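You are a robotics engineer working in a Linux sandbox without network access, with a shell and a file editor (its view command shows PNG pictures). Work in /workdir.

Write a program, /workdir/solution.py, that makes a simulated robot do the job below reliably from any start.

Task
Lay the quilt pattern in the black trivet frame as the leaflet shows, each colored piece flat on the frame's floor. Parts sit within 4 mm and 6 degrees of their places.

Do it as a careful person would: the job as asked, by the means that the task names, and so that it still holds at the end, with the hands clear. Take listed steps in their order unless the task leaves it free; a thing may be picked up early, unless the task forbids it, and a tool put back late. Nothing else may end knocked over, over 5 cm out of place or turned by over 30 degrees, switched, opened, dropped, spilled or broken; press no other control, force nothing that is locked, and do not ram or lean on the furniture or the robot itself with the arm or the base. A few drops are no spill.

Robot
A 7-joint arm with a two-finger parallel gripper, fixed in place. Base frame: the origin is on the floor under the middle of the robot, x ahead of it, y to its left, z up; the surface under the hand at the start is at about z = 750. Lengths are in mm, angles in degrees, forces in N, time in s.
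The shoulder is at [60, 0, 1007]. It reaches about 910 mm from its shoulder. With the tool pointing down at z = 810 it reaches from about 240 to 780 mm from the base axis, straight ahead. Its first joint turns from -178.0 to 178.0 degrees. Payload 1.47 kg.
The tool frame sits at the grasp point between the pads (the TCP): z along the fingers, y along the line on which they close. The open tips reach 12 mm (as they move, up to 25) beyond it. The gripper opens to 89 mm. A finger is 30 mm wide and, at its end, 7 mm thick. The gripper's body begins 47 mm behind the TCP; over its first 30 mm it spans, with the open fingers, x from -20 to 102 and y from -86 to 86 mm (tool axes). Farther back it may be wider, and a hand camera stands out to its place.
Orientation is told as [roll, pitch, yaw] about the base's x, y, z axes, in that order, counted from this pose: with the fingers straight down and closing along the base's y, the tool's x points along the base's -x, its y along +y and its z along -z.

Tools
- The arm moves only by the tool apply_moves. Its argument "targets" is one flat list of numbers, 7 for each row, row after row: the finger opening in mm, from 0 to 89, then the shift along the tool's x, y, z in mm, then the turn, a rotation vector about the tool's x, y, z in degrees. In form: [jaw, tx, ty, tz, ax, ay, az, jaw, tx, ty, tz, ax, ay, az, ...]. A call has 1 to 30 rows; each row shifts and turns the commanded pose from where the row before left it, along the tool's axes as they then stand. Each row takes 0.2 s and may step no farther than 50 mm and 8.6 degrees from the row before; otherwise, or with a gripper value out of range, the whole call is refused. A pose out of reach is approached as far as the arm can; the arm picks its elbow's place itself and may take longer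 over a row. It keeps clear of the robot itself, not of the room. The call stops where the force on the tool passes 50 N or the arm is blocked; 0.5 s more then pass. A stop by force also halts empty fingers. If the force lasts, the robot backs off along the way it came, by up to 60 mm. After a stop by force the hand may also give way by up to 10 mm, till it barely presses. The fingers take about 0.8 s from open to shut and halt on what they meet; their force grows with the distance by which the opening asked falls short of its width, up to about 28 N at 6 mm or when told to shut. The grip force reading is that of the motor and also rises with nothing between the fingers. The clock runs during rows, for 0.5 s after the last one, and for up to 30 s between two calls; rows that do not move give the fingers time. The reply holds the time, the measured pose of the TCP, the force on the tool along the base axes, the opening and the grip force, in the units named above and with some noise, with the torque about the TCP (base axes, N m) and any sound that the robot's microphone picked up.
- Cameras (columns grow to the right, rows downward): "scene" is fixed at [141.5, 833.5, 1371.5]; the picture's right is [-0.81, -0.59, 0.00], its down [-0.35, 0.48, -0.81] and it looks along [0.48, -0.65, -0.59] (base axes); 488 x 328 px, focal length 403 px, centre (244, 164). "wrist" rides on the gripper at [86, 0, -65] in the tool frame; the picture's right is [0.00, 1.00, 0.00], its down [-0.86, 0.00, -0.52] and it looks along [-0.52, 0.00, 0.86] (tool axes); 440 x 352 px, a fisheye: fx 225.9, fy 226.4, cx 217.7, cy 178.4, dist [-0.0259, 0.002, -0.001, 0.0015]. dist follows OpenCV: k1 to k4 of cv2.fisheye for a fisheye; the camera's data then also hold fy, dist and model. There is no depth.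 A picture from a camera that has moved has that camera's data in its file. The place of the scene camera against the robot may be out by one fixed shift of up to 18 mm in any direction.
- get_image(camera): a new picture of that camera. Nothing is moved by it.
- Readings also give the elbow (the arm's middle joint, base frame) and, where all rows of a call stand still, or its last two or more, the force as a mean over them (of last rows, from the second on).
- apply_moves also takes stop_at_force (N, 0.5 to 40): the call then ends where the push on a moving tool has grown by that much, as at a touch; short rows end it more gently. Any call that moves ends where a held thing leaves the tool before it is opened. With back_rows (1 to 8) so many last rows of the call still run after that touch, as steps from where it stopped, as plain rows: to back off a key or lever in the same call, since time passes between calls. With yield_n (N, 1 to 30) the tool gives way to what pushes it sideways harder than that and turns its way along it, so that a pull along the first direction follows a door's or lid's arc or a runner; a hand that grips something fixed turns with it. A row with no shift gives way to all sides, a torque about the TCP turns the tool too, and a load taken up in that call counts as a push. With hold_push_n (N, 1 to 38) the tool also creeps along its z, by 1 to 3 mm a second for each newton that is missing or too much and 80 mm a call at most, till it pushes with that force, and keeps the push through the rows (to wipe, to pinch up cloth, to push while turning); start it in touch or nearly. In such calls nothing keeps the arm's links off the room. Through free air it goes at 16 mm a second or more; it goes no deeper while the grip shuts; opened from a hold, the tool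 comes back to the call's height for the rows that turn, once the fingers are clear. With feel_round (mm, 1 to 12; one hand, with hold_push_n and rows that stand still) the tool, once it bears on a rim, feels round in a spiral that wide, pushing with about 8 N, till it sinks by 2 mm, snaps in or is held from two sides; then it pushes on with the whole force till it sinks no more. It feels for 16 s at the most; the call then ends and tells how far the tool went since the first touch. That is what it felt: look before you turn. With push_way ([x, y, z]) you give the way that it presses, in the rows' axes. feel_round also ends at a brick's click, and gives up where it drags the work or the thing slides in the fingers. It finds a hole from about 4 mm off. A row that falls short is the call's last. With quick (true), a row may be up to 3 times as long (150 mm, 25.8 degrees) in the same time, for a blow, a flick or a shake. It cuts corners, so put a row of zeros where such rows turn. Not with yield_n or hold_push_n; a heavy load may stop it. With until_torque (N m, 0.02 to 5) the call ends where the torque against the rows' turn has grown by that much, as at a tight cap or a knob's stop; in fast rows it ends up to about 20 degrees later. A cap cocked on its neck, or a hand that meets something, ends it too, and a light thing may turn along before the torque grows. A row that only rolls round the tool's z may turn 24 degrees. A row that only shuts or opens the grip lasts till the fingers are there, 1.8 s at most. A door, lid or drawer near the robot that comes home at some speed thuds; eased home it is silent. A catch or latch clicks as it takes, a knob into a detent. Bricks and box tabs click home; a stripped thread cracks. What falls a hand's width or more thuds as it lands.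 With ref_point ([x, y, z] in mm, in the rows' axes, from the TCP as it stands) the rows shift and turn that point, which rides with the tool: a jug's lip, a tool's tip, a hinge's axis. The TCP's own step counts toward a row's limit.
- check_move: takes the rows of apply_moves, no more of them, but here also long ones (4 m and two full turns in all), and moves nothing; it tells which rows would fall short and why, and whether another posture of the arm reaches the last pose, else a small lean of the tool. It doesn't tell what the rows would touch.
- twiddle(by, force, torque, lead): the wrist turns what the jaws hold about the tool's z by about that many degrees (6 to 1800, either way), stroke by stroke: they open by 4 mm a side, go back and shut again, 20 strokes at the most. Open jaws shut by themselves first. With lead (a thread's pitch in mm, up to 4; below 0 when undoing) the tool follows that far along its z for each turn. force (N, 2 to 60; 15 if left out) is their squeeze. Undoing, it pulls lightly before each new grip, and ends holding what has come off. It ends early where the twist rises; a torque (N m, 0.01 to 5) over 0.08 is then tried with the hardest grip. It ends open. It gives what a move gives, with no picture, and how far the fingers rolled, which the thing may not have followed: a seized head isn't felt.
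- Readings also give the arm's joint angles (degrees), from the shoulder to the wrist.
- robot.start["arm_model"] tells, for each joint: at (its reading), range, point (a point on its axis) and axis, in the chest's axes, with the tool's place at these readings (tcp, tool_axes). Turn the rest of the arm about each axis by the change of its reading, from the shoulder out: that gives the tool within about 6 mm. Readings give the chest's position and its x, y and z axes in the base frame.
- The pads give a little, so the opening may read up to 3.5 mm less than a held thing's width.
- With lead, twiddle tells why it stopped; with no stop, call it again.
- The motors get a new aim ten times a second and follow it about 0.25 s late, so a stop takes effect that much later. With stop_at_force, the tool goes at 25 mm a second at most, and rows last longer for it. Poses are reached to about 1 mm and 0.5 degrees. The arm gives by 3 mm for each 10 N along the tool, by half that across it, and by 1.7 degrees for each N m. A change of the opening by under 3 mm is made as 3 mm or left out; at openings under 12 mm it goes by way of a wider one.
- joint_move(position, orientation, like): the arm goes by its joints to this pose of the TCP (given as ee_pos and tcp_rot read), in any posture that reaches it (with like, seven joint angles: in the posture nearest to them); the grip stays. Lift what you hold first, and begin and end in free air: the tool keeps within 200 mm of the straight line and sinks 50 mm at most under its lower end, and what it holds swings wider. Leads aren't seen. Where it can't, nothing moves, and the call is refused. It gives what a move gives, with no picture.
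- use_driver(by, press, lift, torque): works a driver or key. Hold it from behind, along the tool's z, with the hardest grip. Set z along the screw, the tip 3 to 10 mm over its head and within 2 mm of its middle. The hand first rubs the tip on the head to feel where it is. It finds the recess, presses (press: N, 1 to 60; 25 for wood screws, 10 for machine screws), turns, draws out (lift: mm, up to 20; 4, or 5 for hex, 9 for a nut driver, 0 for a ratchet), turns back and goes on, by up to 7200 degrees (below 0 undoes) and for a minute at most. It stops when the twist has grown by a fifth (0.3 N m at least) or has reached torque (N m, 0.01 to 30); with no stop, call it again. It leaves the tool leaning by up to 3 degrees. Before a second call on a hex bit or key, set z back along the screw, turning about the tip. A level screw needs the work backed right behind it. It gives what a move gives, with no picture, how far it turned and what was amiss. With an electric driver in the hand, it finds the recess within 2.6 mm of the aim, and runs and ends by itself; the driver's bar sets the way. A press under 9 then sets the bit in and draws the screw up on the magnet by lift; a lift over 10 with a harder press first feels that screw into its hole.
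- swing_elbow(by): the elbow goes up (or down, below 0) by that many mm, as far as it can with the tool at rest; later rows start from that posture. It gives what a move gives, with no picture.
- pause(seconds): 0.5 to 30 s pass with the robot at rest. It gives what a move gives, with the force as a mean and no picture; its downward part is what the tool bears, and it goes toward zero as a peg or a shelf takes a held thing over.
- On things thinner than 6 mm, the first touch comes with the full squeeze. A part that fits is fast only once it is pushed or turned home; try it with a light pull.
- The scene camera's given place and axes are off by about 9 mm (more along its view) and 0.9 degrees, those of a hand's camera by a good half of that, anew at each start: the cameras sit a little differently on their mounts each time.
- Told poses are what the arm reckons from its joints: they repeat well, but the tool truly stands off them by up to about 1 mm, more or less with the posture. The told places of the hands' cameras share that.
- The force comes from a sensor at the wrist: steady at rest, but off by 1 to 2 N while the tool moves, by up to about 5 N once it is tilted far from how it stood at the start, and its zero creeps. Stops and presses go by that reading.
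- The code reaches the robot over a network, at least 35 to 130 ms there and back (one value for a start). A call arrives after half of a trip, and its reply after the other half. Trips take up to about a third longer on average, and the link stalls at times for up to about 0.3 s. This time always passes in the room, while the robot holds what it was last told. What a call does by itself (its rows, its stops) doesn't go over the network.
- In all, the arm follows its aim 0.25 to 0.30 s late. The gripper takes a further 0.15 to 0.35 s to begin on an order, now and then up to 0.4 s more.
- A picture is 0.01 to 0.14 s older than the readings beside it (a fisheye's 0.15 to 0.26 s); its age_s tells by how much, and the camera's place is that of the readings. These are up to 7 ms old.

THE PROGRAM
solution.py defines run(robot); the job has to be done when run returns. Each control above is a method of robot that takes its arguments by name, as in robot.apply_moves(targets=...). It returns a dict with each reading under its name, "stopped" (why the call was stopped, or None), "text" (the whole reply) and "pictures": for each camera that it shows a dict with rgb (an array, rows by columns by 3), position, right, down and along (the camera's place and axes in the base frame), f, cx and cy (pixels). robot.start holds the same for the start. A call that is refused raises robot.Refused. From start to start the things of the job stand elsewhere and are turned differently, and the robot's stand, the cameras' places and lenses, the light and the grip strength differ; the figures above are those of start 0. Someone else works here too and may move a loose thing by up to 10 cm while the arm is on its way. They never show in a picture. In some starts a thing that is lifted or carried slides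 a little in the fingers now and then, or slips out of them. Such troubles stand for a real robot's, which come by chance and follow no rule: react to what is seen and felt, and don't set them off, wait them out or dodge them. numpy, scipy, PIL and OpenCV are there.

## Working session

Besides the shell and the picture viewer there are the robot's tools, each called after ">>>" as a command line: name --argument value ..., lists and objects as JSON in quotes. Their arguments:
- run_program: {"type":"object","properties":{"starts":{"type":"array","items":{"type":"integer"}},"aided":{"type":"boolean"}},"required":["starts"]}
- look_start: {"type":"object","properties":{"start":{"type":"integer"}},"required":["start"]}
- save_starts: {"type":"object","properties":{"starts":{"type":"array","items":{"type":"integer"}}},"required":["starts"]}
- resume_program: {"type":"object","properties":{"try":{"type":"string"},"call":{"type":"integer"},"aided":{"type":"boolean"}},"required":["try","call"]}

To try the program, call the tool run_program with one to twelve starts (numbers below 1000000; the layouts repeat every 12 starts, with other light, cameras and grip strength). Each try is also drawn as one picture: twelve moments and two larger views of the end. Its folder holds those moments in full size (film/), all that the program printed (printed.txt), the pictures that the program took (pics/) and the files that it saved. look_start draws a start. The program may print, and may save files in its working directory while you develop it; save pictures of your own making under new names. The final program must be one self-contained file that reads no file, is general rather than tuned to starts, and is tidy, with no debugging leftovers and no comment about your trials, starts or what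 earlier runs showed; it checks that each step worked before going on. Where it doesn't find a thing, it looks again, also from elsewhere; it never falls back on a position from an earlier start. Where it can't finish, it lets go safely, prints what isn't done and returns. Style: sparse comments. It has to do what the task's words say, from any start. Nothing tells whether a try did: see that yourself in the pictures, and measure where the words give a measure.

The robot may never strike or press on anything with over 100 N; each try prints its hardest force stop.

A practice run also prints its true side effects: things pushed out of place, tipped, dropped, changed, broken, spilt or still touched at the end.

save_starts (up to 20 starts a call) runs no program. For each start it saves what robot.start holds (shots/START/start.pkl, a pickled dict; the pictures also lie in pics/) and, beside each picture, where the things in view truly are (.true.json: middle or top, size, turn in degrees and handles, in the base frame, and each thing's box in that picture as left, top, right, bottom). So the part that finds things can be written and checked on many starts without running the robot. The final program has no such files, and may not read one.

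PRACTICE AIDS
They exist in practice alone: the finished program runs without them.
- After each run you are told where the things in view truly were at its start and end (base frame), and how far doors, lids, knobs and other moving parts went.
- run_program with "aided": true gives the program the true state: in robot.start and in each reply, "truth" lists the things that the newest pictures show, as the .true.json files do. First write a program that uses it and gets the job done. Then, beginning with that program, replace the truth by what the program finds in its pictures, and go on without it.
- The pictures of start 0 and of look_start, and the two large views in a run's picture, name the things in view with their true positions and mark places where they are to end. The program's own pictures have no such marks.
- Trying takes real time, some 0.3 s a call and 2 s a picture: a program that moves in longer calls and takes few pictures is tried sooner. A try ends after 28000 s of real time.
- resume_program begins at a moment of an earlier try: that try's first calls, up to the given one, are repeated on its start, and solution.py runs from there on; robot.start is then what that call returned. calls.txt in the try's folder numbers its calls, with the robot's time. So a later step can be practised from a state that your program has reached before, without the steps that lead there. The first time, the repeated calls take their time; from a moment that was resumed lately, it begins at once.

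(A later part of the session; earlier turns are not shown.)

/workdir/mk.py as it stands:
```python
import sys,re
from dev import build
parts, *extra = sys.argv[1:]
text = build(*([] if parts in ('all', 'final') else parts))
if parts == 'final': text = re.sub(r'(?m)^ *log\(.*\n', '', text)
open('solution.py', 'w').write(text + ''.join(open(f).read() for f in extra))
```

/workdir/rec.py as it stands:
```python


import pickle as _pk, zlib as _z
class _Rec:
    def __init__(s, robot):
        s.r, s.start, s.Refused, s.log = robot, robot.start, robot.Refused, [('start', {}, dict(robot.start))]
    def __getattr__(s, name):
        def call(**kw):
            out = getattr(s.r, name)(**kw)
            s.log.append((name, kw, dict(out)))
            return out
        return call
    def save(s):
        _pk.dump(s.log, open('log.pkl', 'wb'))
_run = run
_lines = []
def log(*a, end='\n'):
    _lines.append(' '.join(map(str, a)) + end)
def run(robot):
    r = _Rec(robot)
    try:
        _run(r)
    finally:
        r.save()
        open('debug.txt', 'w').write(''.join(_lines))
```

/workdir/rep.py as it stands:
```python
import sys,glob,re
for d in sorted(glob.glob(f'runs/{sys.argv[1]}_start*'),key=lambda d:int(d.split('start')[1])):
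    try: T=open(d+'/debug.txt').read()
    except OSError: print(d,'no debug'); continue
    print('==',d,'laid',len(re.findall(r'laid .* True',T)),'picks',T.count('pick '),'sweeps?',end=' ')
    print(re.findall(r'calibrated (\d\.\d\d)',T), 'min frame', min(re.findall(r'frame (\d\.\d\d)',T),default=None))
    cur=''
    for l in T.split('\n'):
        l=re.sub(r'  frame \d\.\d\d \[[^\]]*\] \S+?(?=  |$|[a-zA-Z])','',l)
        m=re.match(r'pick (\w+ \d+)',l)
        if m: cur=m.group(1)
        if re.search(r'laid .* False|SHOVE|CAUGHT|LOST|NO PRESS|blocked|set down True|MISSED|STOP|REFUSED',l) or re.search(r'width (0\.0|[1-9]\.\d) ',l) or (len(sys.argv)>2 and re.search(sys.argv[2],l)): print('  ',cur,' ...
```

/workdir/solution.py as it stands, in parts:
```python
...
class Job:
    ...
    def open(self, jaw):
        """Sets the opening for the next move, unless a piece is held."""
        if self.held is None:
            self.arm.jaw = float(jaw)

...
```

View /workdir/v/a.png

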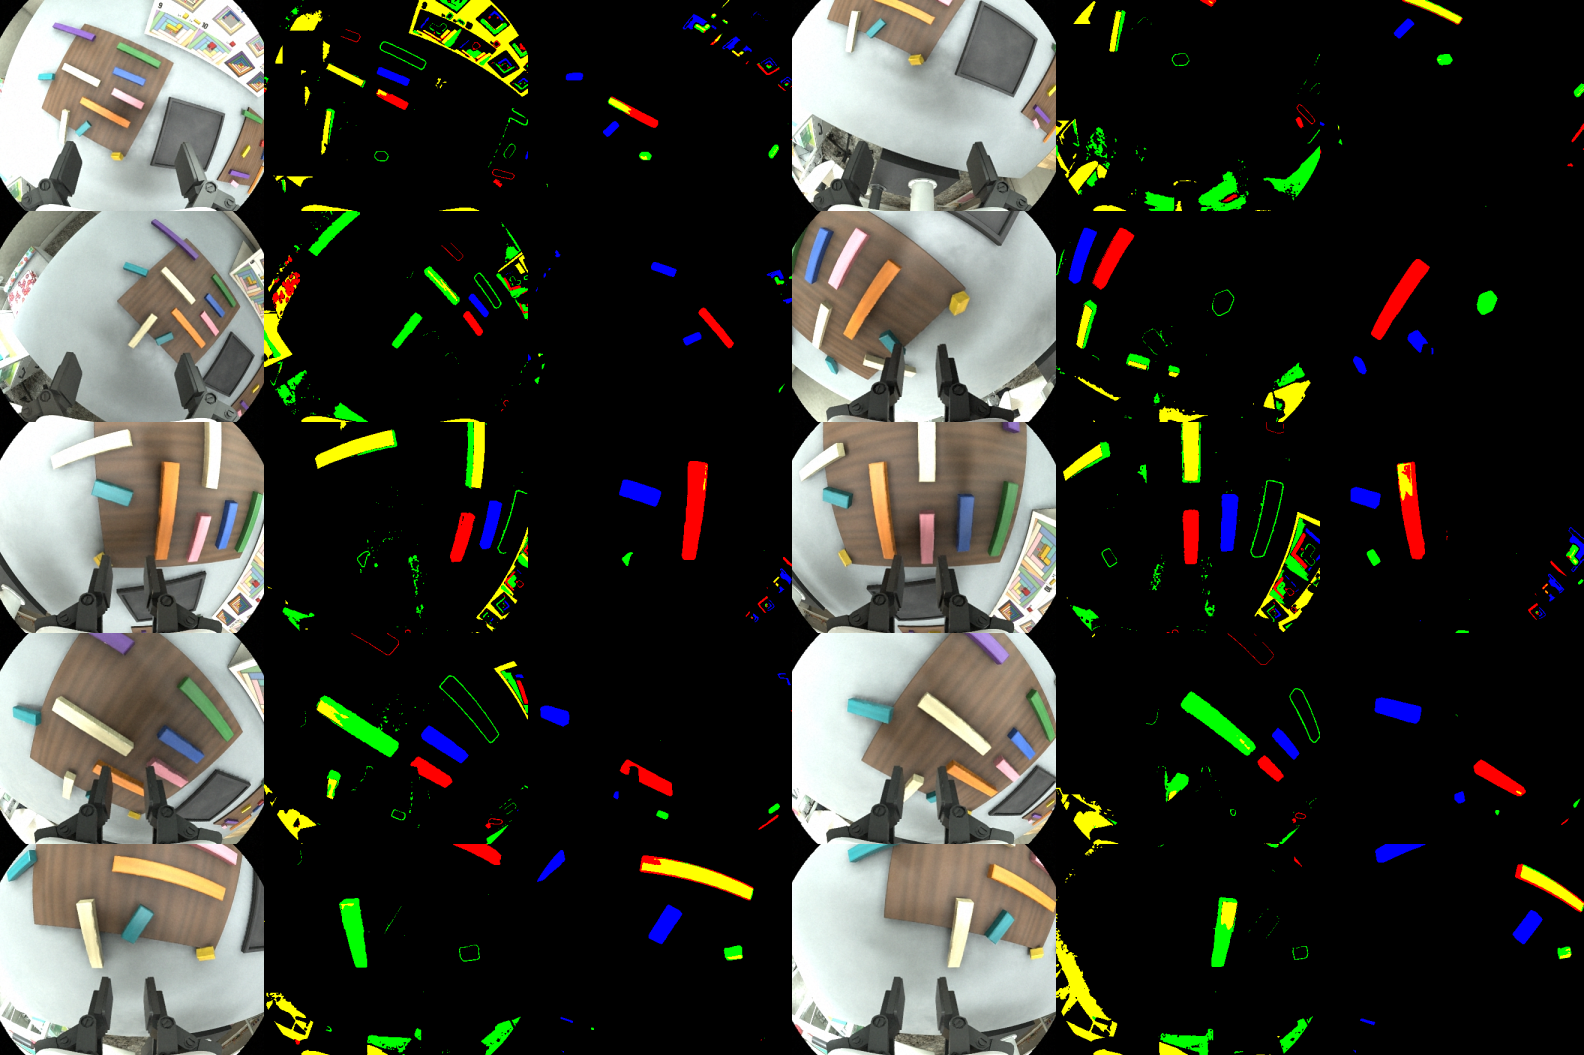

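```bash
cd /workdir; python3 t28.py '060*' '031*' > v/new.txt; diff v/base.txt v/new.txt
```

```text
15c15
<   close: mean 1.726 cream 104 1.29 0 #47
---
>   close: mean 1.745 
41c41
<   sweep: cream 88 1.32 1
---
>   sweep: 
44,45c44,45
<   sweep: orange 120 1.21 648, cream 104 1.05 None, cream 88 1.05 None, pink 72 1.05 None, pink 56 1.31 1, teal 56 1.80 5
<   close: mean 1.667 orange 136 1.42 1 #21, orange 120 1.35 0 #41, cream 104 1.36 0 #43, cream 88 1.29 0 #47
---
>   sweep: cream 104 1.44 0, teal 56 1.80 5
>   close: mean 1.772 
```

```bash
cd /workdir && for s in src_v12 src; do echo == $s; SRC=$s GAIN=1.4 python3 t28.py 060_start94 060_start1097 060_start1008 060_start1004 060_start1000 031_start61 | cut -c1-260; done
```

```text
== src_v12
031_start61 frame err 4 boards [[254.0, 250.0], [250.0, 248.0]]
  sweep: orange 120 1.05 None, cream 104 1.05 None, cream 88 1.05 None, pink 72 1.07 610
  close: mean 1.639 pink 72 1.30 1 #37, orange 120 1.05 None #41, cream 104 1.05 None #47
060_start1000 frame err 66 boards [[252.0, 251.0], [253.0, 251.0]]
  sweep: orange 120 1.16 1, cream 88 1.05 None, teal 40 1.81 6
  close: mean 1.621 orange 120 1.19 0 #52, cream 104 1.05 None #56, cream 88 1.05 None #60
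060_start1004 frame err 2 boards [[252.0, 250.0], [252.0, 250.0]]
  sweep: orange 136 1.05 None, orange 120 1.05 None, cream 104 1.05 None, cream 88 1.05 None, pink 56 1.05 None
  close: mean 1.583 pink 56 1.05 None #21, red 24 1.37 2 #23, orange 136 1.05 None #27, cream 104 1.05 None #45
060_start1008 frame err 1 boards [[252.0, 250.0], [250.0, 240.0]]
  sweep: orange 120 1.12 593, cream 104 1.06 147, pink 72 1.36 1
  close: mean 1.631 pink 72 1.21 1 #41, orange 120 1.10 1 #43, cream 104 1.28 147 #47
060_start1097 frame err 2 boards [[254.0, 250.0], [250.0, 250.0]]
  sweep: orange 136 1.05 None, orange 120 1.05 None, cream 88 1.27 92, pink 72 1.05 None, pink 56 1.05 None
  close: mean 1.457 pink 56 1.05 None #23, orange 136 1.05 None #25, green 120 1.51 0 #31, pink 72 1.18 1 #37, orange 120 1.05 None #41, cream 88 1.05 None #45, cream 104 1.05 None #47
060_start94 frame err 1 boards [[250.0, 248.0], [252.0, 251.0]]
  sweep: orange 136 1.05 None, orange 120 1.13 1, cream 104 1.05 None, cream 88 1.05 None, pink 72 1.05 None, pink 56 1.05 None
  close: mean 1.648 orange 136 1.17 15 #23, pink 72 1.47 0 #39, orange 120 1.52 1 #43, cream 88 1.05 None #45
== src
031_start61 frame err 4 boards [[254.0, 250.0], [250.0, 248.0]]
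  sweep: cream 104 1.41 1
  close: mean 1.746 cream 104 1.55 0 #47
060_start1000 frame err 66 boards [[252.0, 251.0], [253.0, 251.0]]
  sweep: teal 40 1.81 6
  close: mean 1.737 
060_start1004 frame err 2 boards [[252.0, 250.0], [252.0, 250.0]]
  sweep: 
  close: mean 1.707 red 24 1.37 2 #23
060_start1008 frame err 1 boards [[252.0, 250.0], [250.0, 240.0]]
  sweep: 
  close: mean 1.723 
060_start1097 frame err 2 boards [[254.0, 250.0], [250.0, 250.0]]
  sweep: pink 56 1.44 1
  close: mean 1.701 orange 136 1.52 1 #25, green 120 1.51 0 #31
060_start94 frame err 1 boards [[250.0, 248.0], [252.0, 251.0]]
  sweep: 
  close: mean 1.755 
```

```bash
cd /workdir; rm -rf src_v13; cp -r src src_v13; python3 mk.py all rec.py && python3 -c "import ast;ast.parse(open('solution.py').read())" && echo ok
```

```text
ok
```

>>> run_program --starts '[141,1008,1097,1062]'

```text
start 141: the program ran to its end; ended at 1370 s after 1044 calls; force stops 0; side effects: none; picture: runs/061_start141/film.png
truly, at the start (base frame, mm): trivet frame middle [622.0, 83.0, 756.0], turned -170.0 degrees; square inlay block middle [708.0, -238.0, 764.0], turned -164.0 degrees; short inlay log middle [517.0, 235.0, 763.0], turned -53.0 degrees; long inlay log middle [655.0, -142.0, 764.0], turned -19.0 degrees; short inlay log middle [545.0, 332.0, 764.0], turned -25.0 degrees; long inlay log middle [617.0, 483.0, 761.0], turned 109.0 degrees; short inlay log middle [539.0, -178.0, 764.0], turned -103.0 degrees; long inlay log middle [648.0, 266.0, 764.0], turned -94.0 degrees; short inlay log middle [693.0, 283.0, 764.0], turned 91.0 degrees; long inlay log middle [699.0, -286.0, 764.0], turned 12.0 degrees; short inlay log middle [524.0, 380.0, 764.0], turned 6.0 degrees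; long inlay log middle [655.0, 387.0, 764.0], turned -94.0 degrees; short inlay log middle [747.0, 283.0, 764.0], turned -94.0 degrees; long inlay log middle [761.0, -114.0, 764.0], turned 97.0 degrees; short inlay log middle [601.0, 300.0, 764.0], turned -94.0 degrees; long inlay log middle [567.0, -349.0, 762.0], turned -166.0 degrees
truly, at the end (base frame, mm): trivet frame middle [622.0, 83.0, 756.0], turned -170.0 degrees; square inlay block middle [623.0, 83.0, 762.0], turned -170.0 degrees; short inlay log middle [626.0, 62.0, 762.0], turned -170.0 degrees; long inlay log middle [604.0, 71.0, 762.0], turned -80.0 degrees; short inlay log middle [611.0, 102.0, 762.0], turned 10.0 degrees; long inlay log middle [642.0, 86.0, 762.0], turned -80.0 degrees; short inlay log middle [628.0, 47.0, 762.0], turned 10.0 degrees; long inlay log middle [588.0, 70.0, 762.0], turned 100.0 degrees; short inlay log middle [609.0, 118.0, 762.0], turned 10.0 degrees; long inlay log middle [658.0, 89.0, 762.0], turned -80.0 degrees; short inlay log middle [631.0, 31.0, 762.0], turned 10.0 degrees; long inlay log middle [572.0, 66.0, 762.0], turned 100.0 degrees; short inlay log middle [605.0, 133.0, 762.0], turned -170.0 degrees; long inlay log middle [674.0, 92.0, 762.0], turned 100.0 degrees; short inlay log middle [634.0, 16.0, 762.0], turned -170.0 degrees; long inlay log middle [556.0, 64.0, 762.0], turned 100.0 degrees
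The quilt is laid.

start 1008: the program ran to its end; ended at 1451 s after 1094 calls; force stops 0; side effects: none; picture: runs/061_start1008/film.png
truly, at the start (base frame, mm): trivet frame middle [571.0, 110.0, 756.0], turned -90.0 degrees; square inlay block middle [683.0, -289.0, 763.0], turned 66.0 degrees; short inlay log middle [526.0, 257.0, 764.0], turned 84.0 degrees; long inlay log middle [573.0, -75.0, 764.0], turned -90.0 degrees; short inlay log middle [525.0, 467.0, 764.0], turned 143.0 degrees; long inlay log middle [670.0, 438.0, 764.0], turned -5.0 degrees; short inlay log middle [483.0, -250.0, 764.0], turned 103.0 degrees; long inlay log middle [601.0, 311.0, 764.0], turned -90.0 degrees; short inlay log middle [652.0, 245.0, 763.0], turned 82.0 degrees; long inlay log middle [704.0, -207.0, 764.0], turned 81.0 degrees; short inlay log middle [746.0, 379.0, 756.0], turned -103.0 degrees; long inlay log middle [684.0, 504.0, 764.0], turned -137.0 degrees; short inlay log middle [699.0, 335.0, 764.0], turned -90.0 degrees; long inlay log middle [632.0, -49.0, 764.0], turned 74.0 degrees; short inlay log middle [552.0, 343.0, 764.0], turned -90.0 degrees; long inlay log middle [565.0, -257.0, 764.0], turned -79.0 degrees
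truly, at the end (base frame, mm): trivet frame middle [571.0, 110.0, 756.0], turned -90.0 degrees; square inlay block middle [571.0, 111.0, 762.0], turned 90.0 degrees; short inlay log middle [572.0, 89.0, 762.0], turned 0.0 degrees; long inlay log middle [550.0, 102.0, 762.0], turned 90.0 degrees; short inlay log middle [564.0, 131.0, 762.0], turned 180.0 degrees; long inlay log middle [592.0, 111.0, 762.0], turned -90.0 degrees; short inlay log middle [571.0, 73.0, 762.0], turned 180.0 degrees; long inlay log middle [534.0, 103.0, 762.0], turned -90.0 degrees; short inlay log middle [564.0, 147.0, 762.0], turned 0.0 degrees; long inlay log middle [607.0, 110.0, 762.0], turned -90.0 degrees; short inlay log middle [571.0, 57.0, 762.0], turned 180.0 degrees; long inlay log middle [519.0, 102.0, 762.0], turned -90.0 degrees; short inlay log middle [563.0, 162.0, 762.0], turned 180.0 degrees; long inlay log middle [623.0, 110.0, 762.0], turned 90.0 degrees; short inlay log middle [571.0, 42.0, 762.0], turned 180.0 degrees; long inlay log middle [503.0, 102.0, 762.0], turned 90.0 degrees
The quilt is laid.

start 1097: the program ran to its end; ended at 1352 s after 1053 calls; force stops 0; side effects: none; picture: runs/061_start1097/film.png
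truly, at the start (base frame, mm): trivet frame middle [487.0, 68.0, 756.0], turned 71.0 degrees; square inlay block middle [584.0, -325.0, 764.0], turned 2.0 degrees; short inlay log middle [503.0, 237.0, 764.0], turned -90.0 degrees; long inlay log middle [730.0, -137.0, 764.0], turned -10.0 degrees; short inlay log middle [470.0, 473.0, 758.0], turned -168.0 degrees; long inlay log middle [699.0, 399.0, 764.0], turned -90.0 degrees; short inlay log middle [660.0, -308.0, 764.0], turned -165.0 degrees; long inlay log middle [612.0, 269.0, 764.0], turned 104.0 degrees; short inlay log middle [699.0, 212.0, 764.0], turned 1.0 degrees; long inlay log middle [690.0, -204.0, 764.0], turned -90.0 degrees; short inlay log middle [650.0, 383.0, 764.0], turned -90.0 degrees; long inlay log middle [648.0, 477.0, 759.0], turned -15.0 degrees; short inlay log middle [721.0, 312.0, 764.0], turned 50.0 degrees; long inlay log middle [658.0, -80.0, 764.0], turned -174.0 degrees; short inlay log middle [552.0, 293.0, 764.0], turned -90.0 degrees; long inlay log middle [594.0, -224.0, 764.0], turned -100.0 degrees
truly, at the end (base frame, mm): trivet frame middle [487.0, 68.0, 756.0], turned 71.0 degrees; square inlay block middle [487.0, 69.0, 762.0], turned -19.0 degrees; short inlay log middle [480.0, 48.0, 762.0], turned 161.0 degrees; long inlay log middle [464.0, 67.0, 762.0], turned 71.0 degrees; short inlay log middle [486.0, 90.0, 762.0], turned 161.0 degrees; long inlay log middle [505.0, 61.0, 762.0], turned 71.0 degrees; short inlay log middle [475.0, 33.0, 762.0], turned 161.0 degrees; long inlay log middle [449.0, 73.0, 762.0], turned 71.0 degrees; short inlay log middle [491.0, 105.0, 762.0], turned -19.0 degrees; long inlay log middle [521.0, 56.0, 762.0], turned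 71.0 degrees; short inlay log middle [470.0, 18.0, 762.0], turned 161.0 degrees; long inlay log middle [434.0, 78.0, 762.0], turned 71.0 degrees; short inlay log middle [496.0, 120.0, 762.0], turned -19.0 degrees; long inlay log middle [536.0, 51.0, 762.0], turned -109.0 degrees; short inlay log middle [465.0, 4.0, 762.0], turned 161.0 degrees; long inlay log middle [419.0, 83.0, 762.0], turned 71.0 degrees
The quilt is laid.

start 1062: the program ran to its end; ended at 1344 s after 1083 calls; force stops 0; side effects: none; picture: runs/061_start1062/film.png
truly, at the start (base frame, mm): trivet frame middle [512.0, 107.0, 756.0], turned -16.0 degrees; square inlay block middle [696.0, -264.0, 764.0], turned -13.0 degrees; short inlay log middle [467.0, 256.0, 759.0], turned -94.0 degrees; long inlay log middle [455.0, -168.0, 758.0], turned 82.0 degrees; short inlay log middle [472.0, 537.0, 756.0], turned 139.0 degrees; long inlay log middle [732.0, 438.0, 763.0], turned 6.0 degrees; short inlay log middle [643.0, -225.0, 764.0], turned 37.0 degrees; long inlay log middle [601.0, 311.0, 764.0], turned -90.0 degrees; short inlay log middle [650.0, 319.0, 764.0], turned -90.0 degrees; long inlay log middle [714.0, -146.0, 764.0], turned -96.0 degrees; short inlay log middle [696.0, 497.0, 764.0], turned -153.0 degrees; long inlay log middle [572.0, 461.0, 764.0], turned 76.0 degrees; short inlay log middle [723.0, 361.0, 764.0], turned -127.0 degrees; long inlay log middle [686.0, -34.0, 764.0], turned -49.0 degrees; short inlay log middle [553.0, 308.0, 764.0], turned -89.0 degrees; long inlay log middle [529.0, -284.0, 764.0], turned -6.0 degrees
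truly, at the end (base frame, mm): trivet frame middle [512.0, 107.0, 756.0], turned -16.0 degrees; square inlay block middle [512.0, 107.0, 762.0], turned -16.0 degrees; short inlay log middle [506.0, 87.0, 762.0], turned 164.0 degrees; long inlay log middle [490.0, 106.0, 762.0], turned -106.0 degrees; short inlay log middle [511.0, 129.0, 762.0], turned -16.0 degrees; long inlay log middle [532.0, 100.0, 762.0], turned 74.0 degrees; short inlay log middle [502.0, 72.0, 762.0], turned -16.0 degrees; long inlay log middle [475.0, 110.0, 762.0], turned -106.0 degrees; short inlay log middle [515.0, 144.0, 762.0], turned 164.0 degrees; long inlay log middle [547.0, 96.0, 762.0], turned 74.0 degrees; short inlay log middle [498.0, 56.0, 762.0], turned 164.0 degrees; long inlay log middle [460.0, 114.0, 762.0], turned 74.0 degrees; short inlay log middle [519.0, 159.0, 762.0], turned 164.0 degrees; long inlay log middle [562.0, 92.0, 762.0], turned 74.0 degrees; short inlay log middle [493.0, 41.0, 762.0], turned 164.0 degrees; long inlay log middle [444.0, 119.0, 762.0], turned 74.0 degrees
The quilt is laid.
```

```bash
cd /workdir; python3 rep.py 061 'FEEL.*False|TAKE|SHOVE|MISSED|LOST|CAUGHT' | cut -c1-170 | head -50; grep -h "check " runs/061_start141/debug.txt | awk '{printf "%s%s:%s ",$(NF-5),$(NF-4),$NF}'; echo; python3 mk.py final && python3 lint.py && cp solution.py final_v13.py; diff final_v12.py final_v13.py
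```

```text
== runs/061_start141 laid 17 picks 21 sweeps? ['0.90'] min frame 0.73
   yellow 24 | lowered [ 0.2 -0.2  5.4] [-1.   0.1  0.3] CAUGHT
== runs/061_start1008 laid 17 picks 21 sweeps? ['0.85'] min frame 0.74
    | SHOVE purple 152 mm piece
   cream 104 | SHOVE cream 88 mm piece
   red 24 | lowered [ 0.3 -0.3  4.3] [-0.5  0.5  0.4] CAUGHT
== runs/061_start1062 laid 17 picks 22 sweeps? ['0.90'] min frame 0.71
   yellow 40 | set down True [358. -42. 778.] [ 0.1  0.8 -0.5] [-0.2, 1.0, 0.7] [25.4, 12.1, -7.3, 145.8, -45.6, 60.5, 67.2]
   yellow 24 | set down True [340. 226. 782.] [ 0.1 -0.1  0.8] [-0.7, 0.4, 1.6] [77.4, 1.4, -38.2, 151.5, 2.8, 27.5, -2.3]
   yellow 24 | lowered [ 0.3 -0.2  5.8] [-1.1  1.4  1.9] CAUGHT
== runs/061_start1097 laid 17 picks 21 sweeps? ['0.94'] min frame 0.68
   green 104 | SHOVE cream 104 mm piece
   teal 40 | set down True [371. 253. 778.] [ 0.4  0.2 -0.5] [1.1, -1.6, 0.8] [19.8, 23.3, -1.6, 128.0, 50.0, 64.1, -61.0]
   red 24 | lowered [ 0.5 -0.3  4.8] [ 0.4 -1.1 -0.1] CAUGHT
purple152:1.00 purple136:0.99 orange136:0.99 orange120:0.98 green120:0.98 green104:0.99 cream104:0.98 cream88:0.99 blue88:0.96 blue72:0.99 pink72:0.96 pink56:0.94 teal56:0.99 teal40:0.97 yellow40:1.00 yellow24:0.99 red24:0.90 
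1653 lines; 0 over 120
triple blanks [] log 0
184,185c184,185
< def classify(rgb, white):
<     """Each pixel's colour and brightness against a reference for white."""
---
> def misfits(rgb, white):
>     """How badly each pixel fits each colour, and its brightness, against a reference for white."""
189c189
<     grain = (0.35 / rgb.mean(2)) ** 2
---
>     grain = (0.35 / rgb.mean(-1)) ** 2
197c197,210
<     return np.argmin(costs, 0), light
---
>     return np.array(costs), light
> 
> 
> def classify(rgb, white):
>     """Each colour's pixels; one that is too bright for the camera counts for every pale colour that it may be."""
>     costs, light = misfits(rgb, white)
>     masks, clipped = dict(zip(COLOURS, costs == costs.min(0))), rgb > 245
>     glare = masks["grey"] & (cv2.morphologyEx(light, cv2.MORPH_TOPHAT, np.ones((45, 45))) < 0.06)
>     at = clipped.any(-1) & ~glare
>     for red, green in ((1.1, 1.05), (1.2, 1.15), (1.35, 1.25), (1.15, 1), (1.3, 1), (1.5, 1)):
>         costs = misfits(rgb[at] * np.where(clipped[at], (red, green, 1), 1), white[at])[0]
>         for colour in ("orange", "cream", "pink", "yellow"):
>             masks[colour][at] |= costs[COLOURS.index(colour)] < 2
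>     return masks, light
213,214c226,227
<     labels, light = classify(seen, np.exp([white[0], 0, white[1]]) * white[2])
<     bare = opened(table & (labels == COLOURS.index("grey")) & (light > 0.5), 7)[..., None]
---
>     costs, light = misfits(seen, np.exp([white[0], 0, white[1]]) * white[2])
>     bare = opened(table & (costs.argmin(0) == COLOURS.index("grey")) & (light > 0.5), 7)[..., None]
233,234c246
<         labels, self.light = classify(smooth, table_colour(self, smooth))
<         self.labels = np.where(camera.lit, labels, -1).astype(np.int8)
---
>         self.masks, self.light = classify(smooth, table_colour(self, smooth))
237c249
<         return self.labels == COLOURS.index(colour)
---
>         return self.masks[colour] & self.camera.lit
915c927
<     return all(other.distance(skin(box, 4)).min() > -4 for other in others if other.distance(box.c) < 90)
---
>     return all(other.distance(skin(box.grown(-4), 4)).min() > 0 for other in others if other.distance(box.c) < 90)
```

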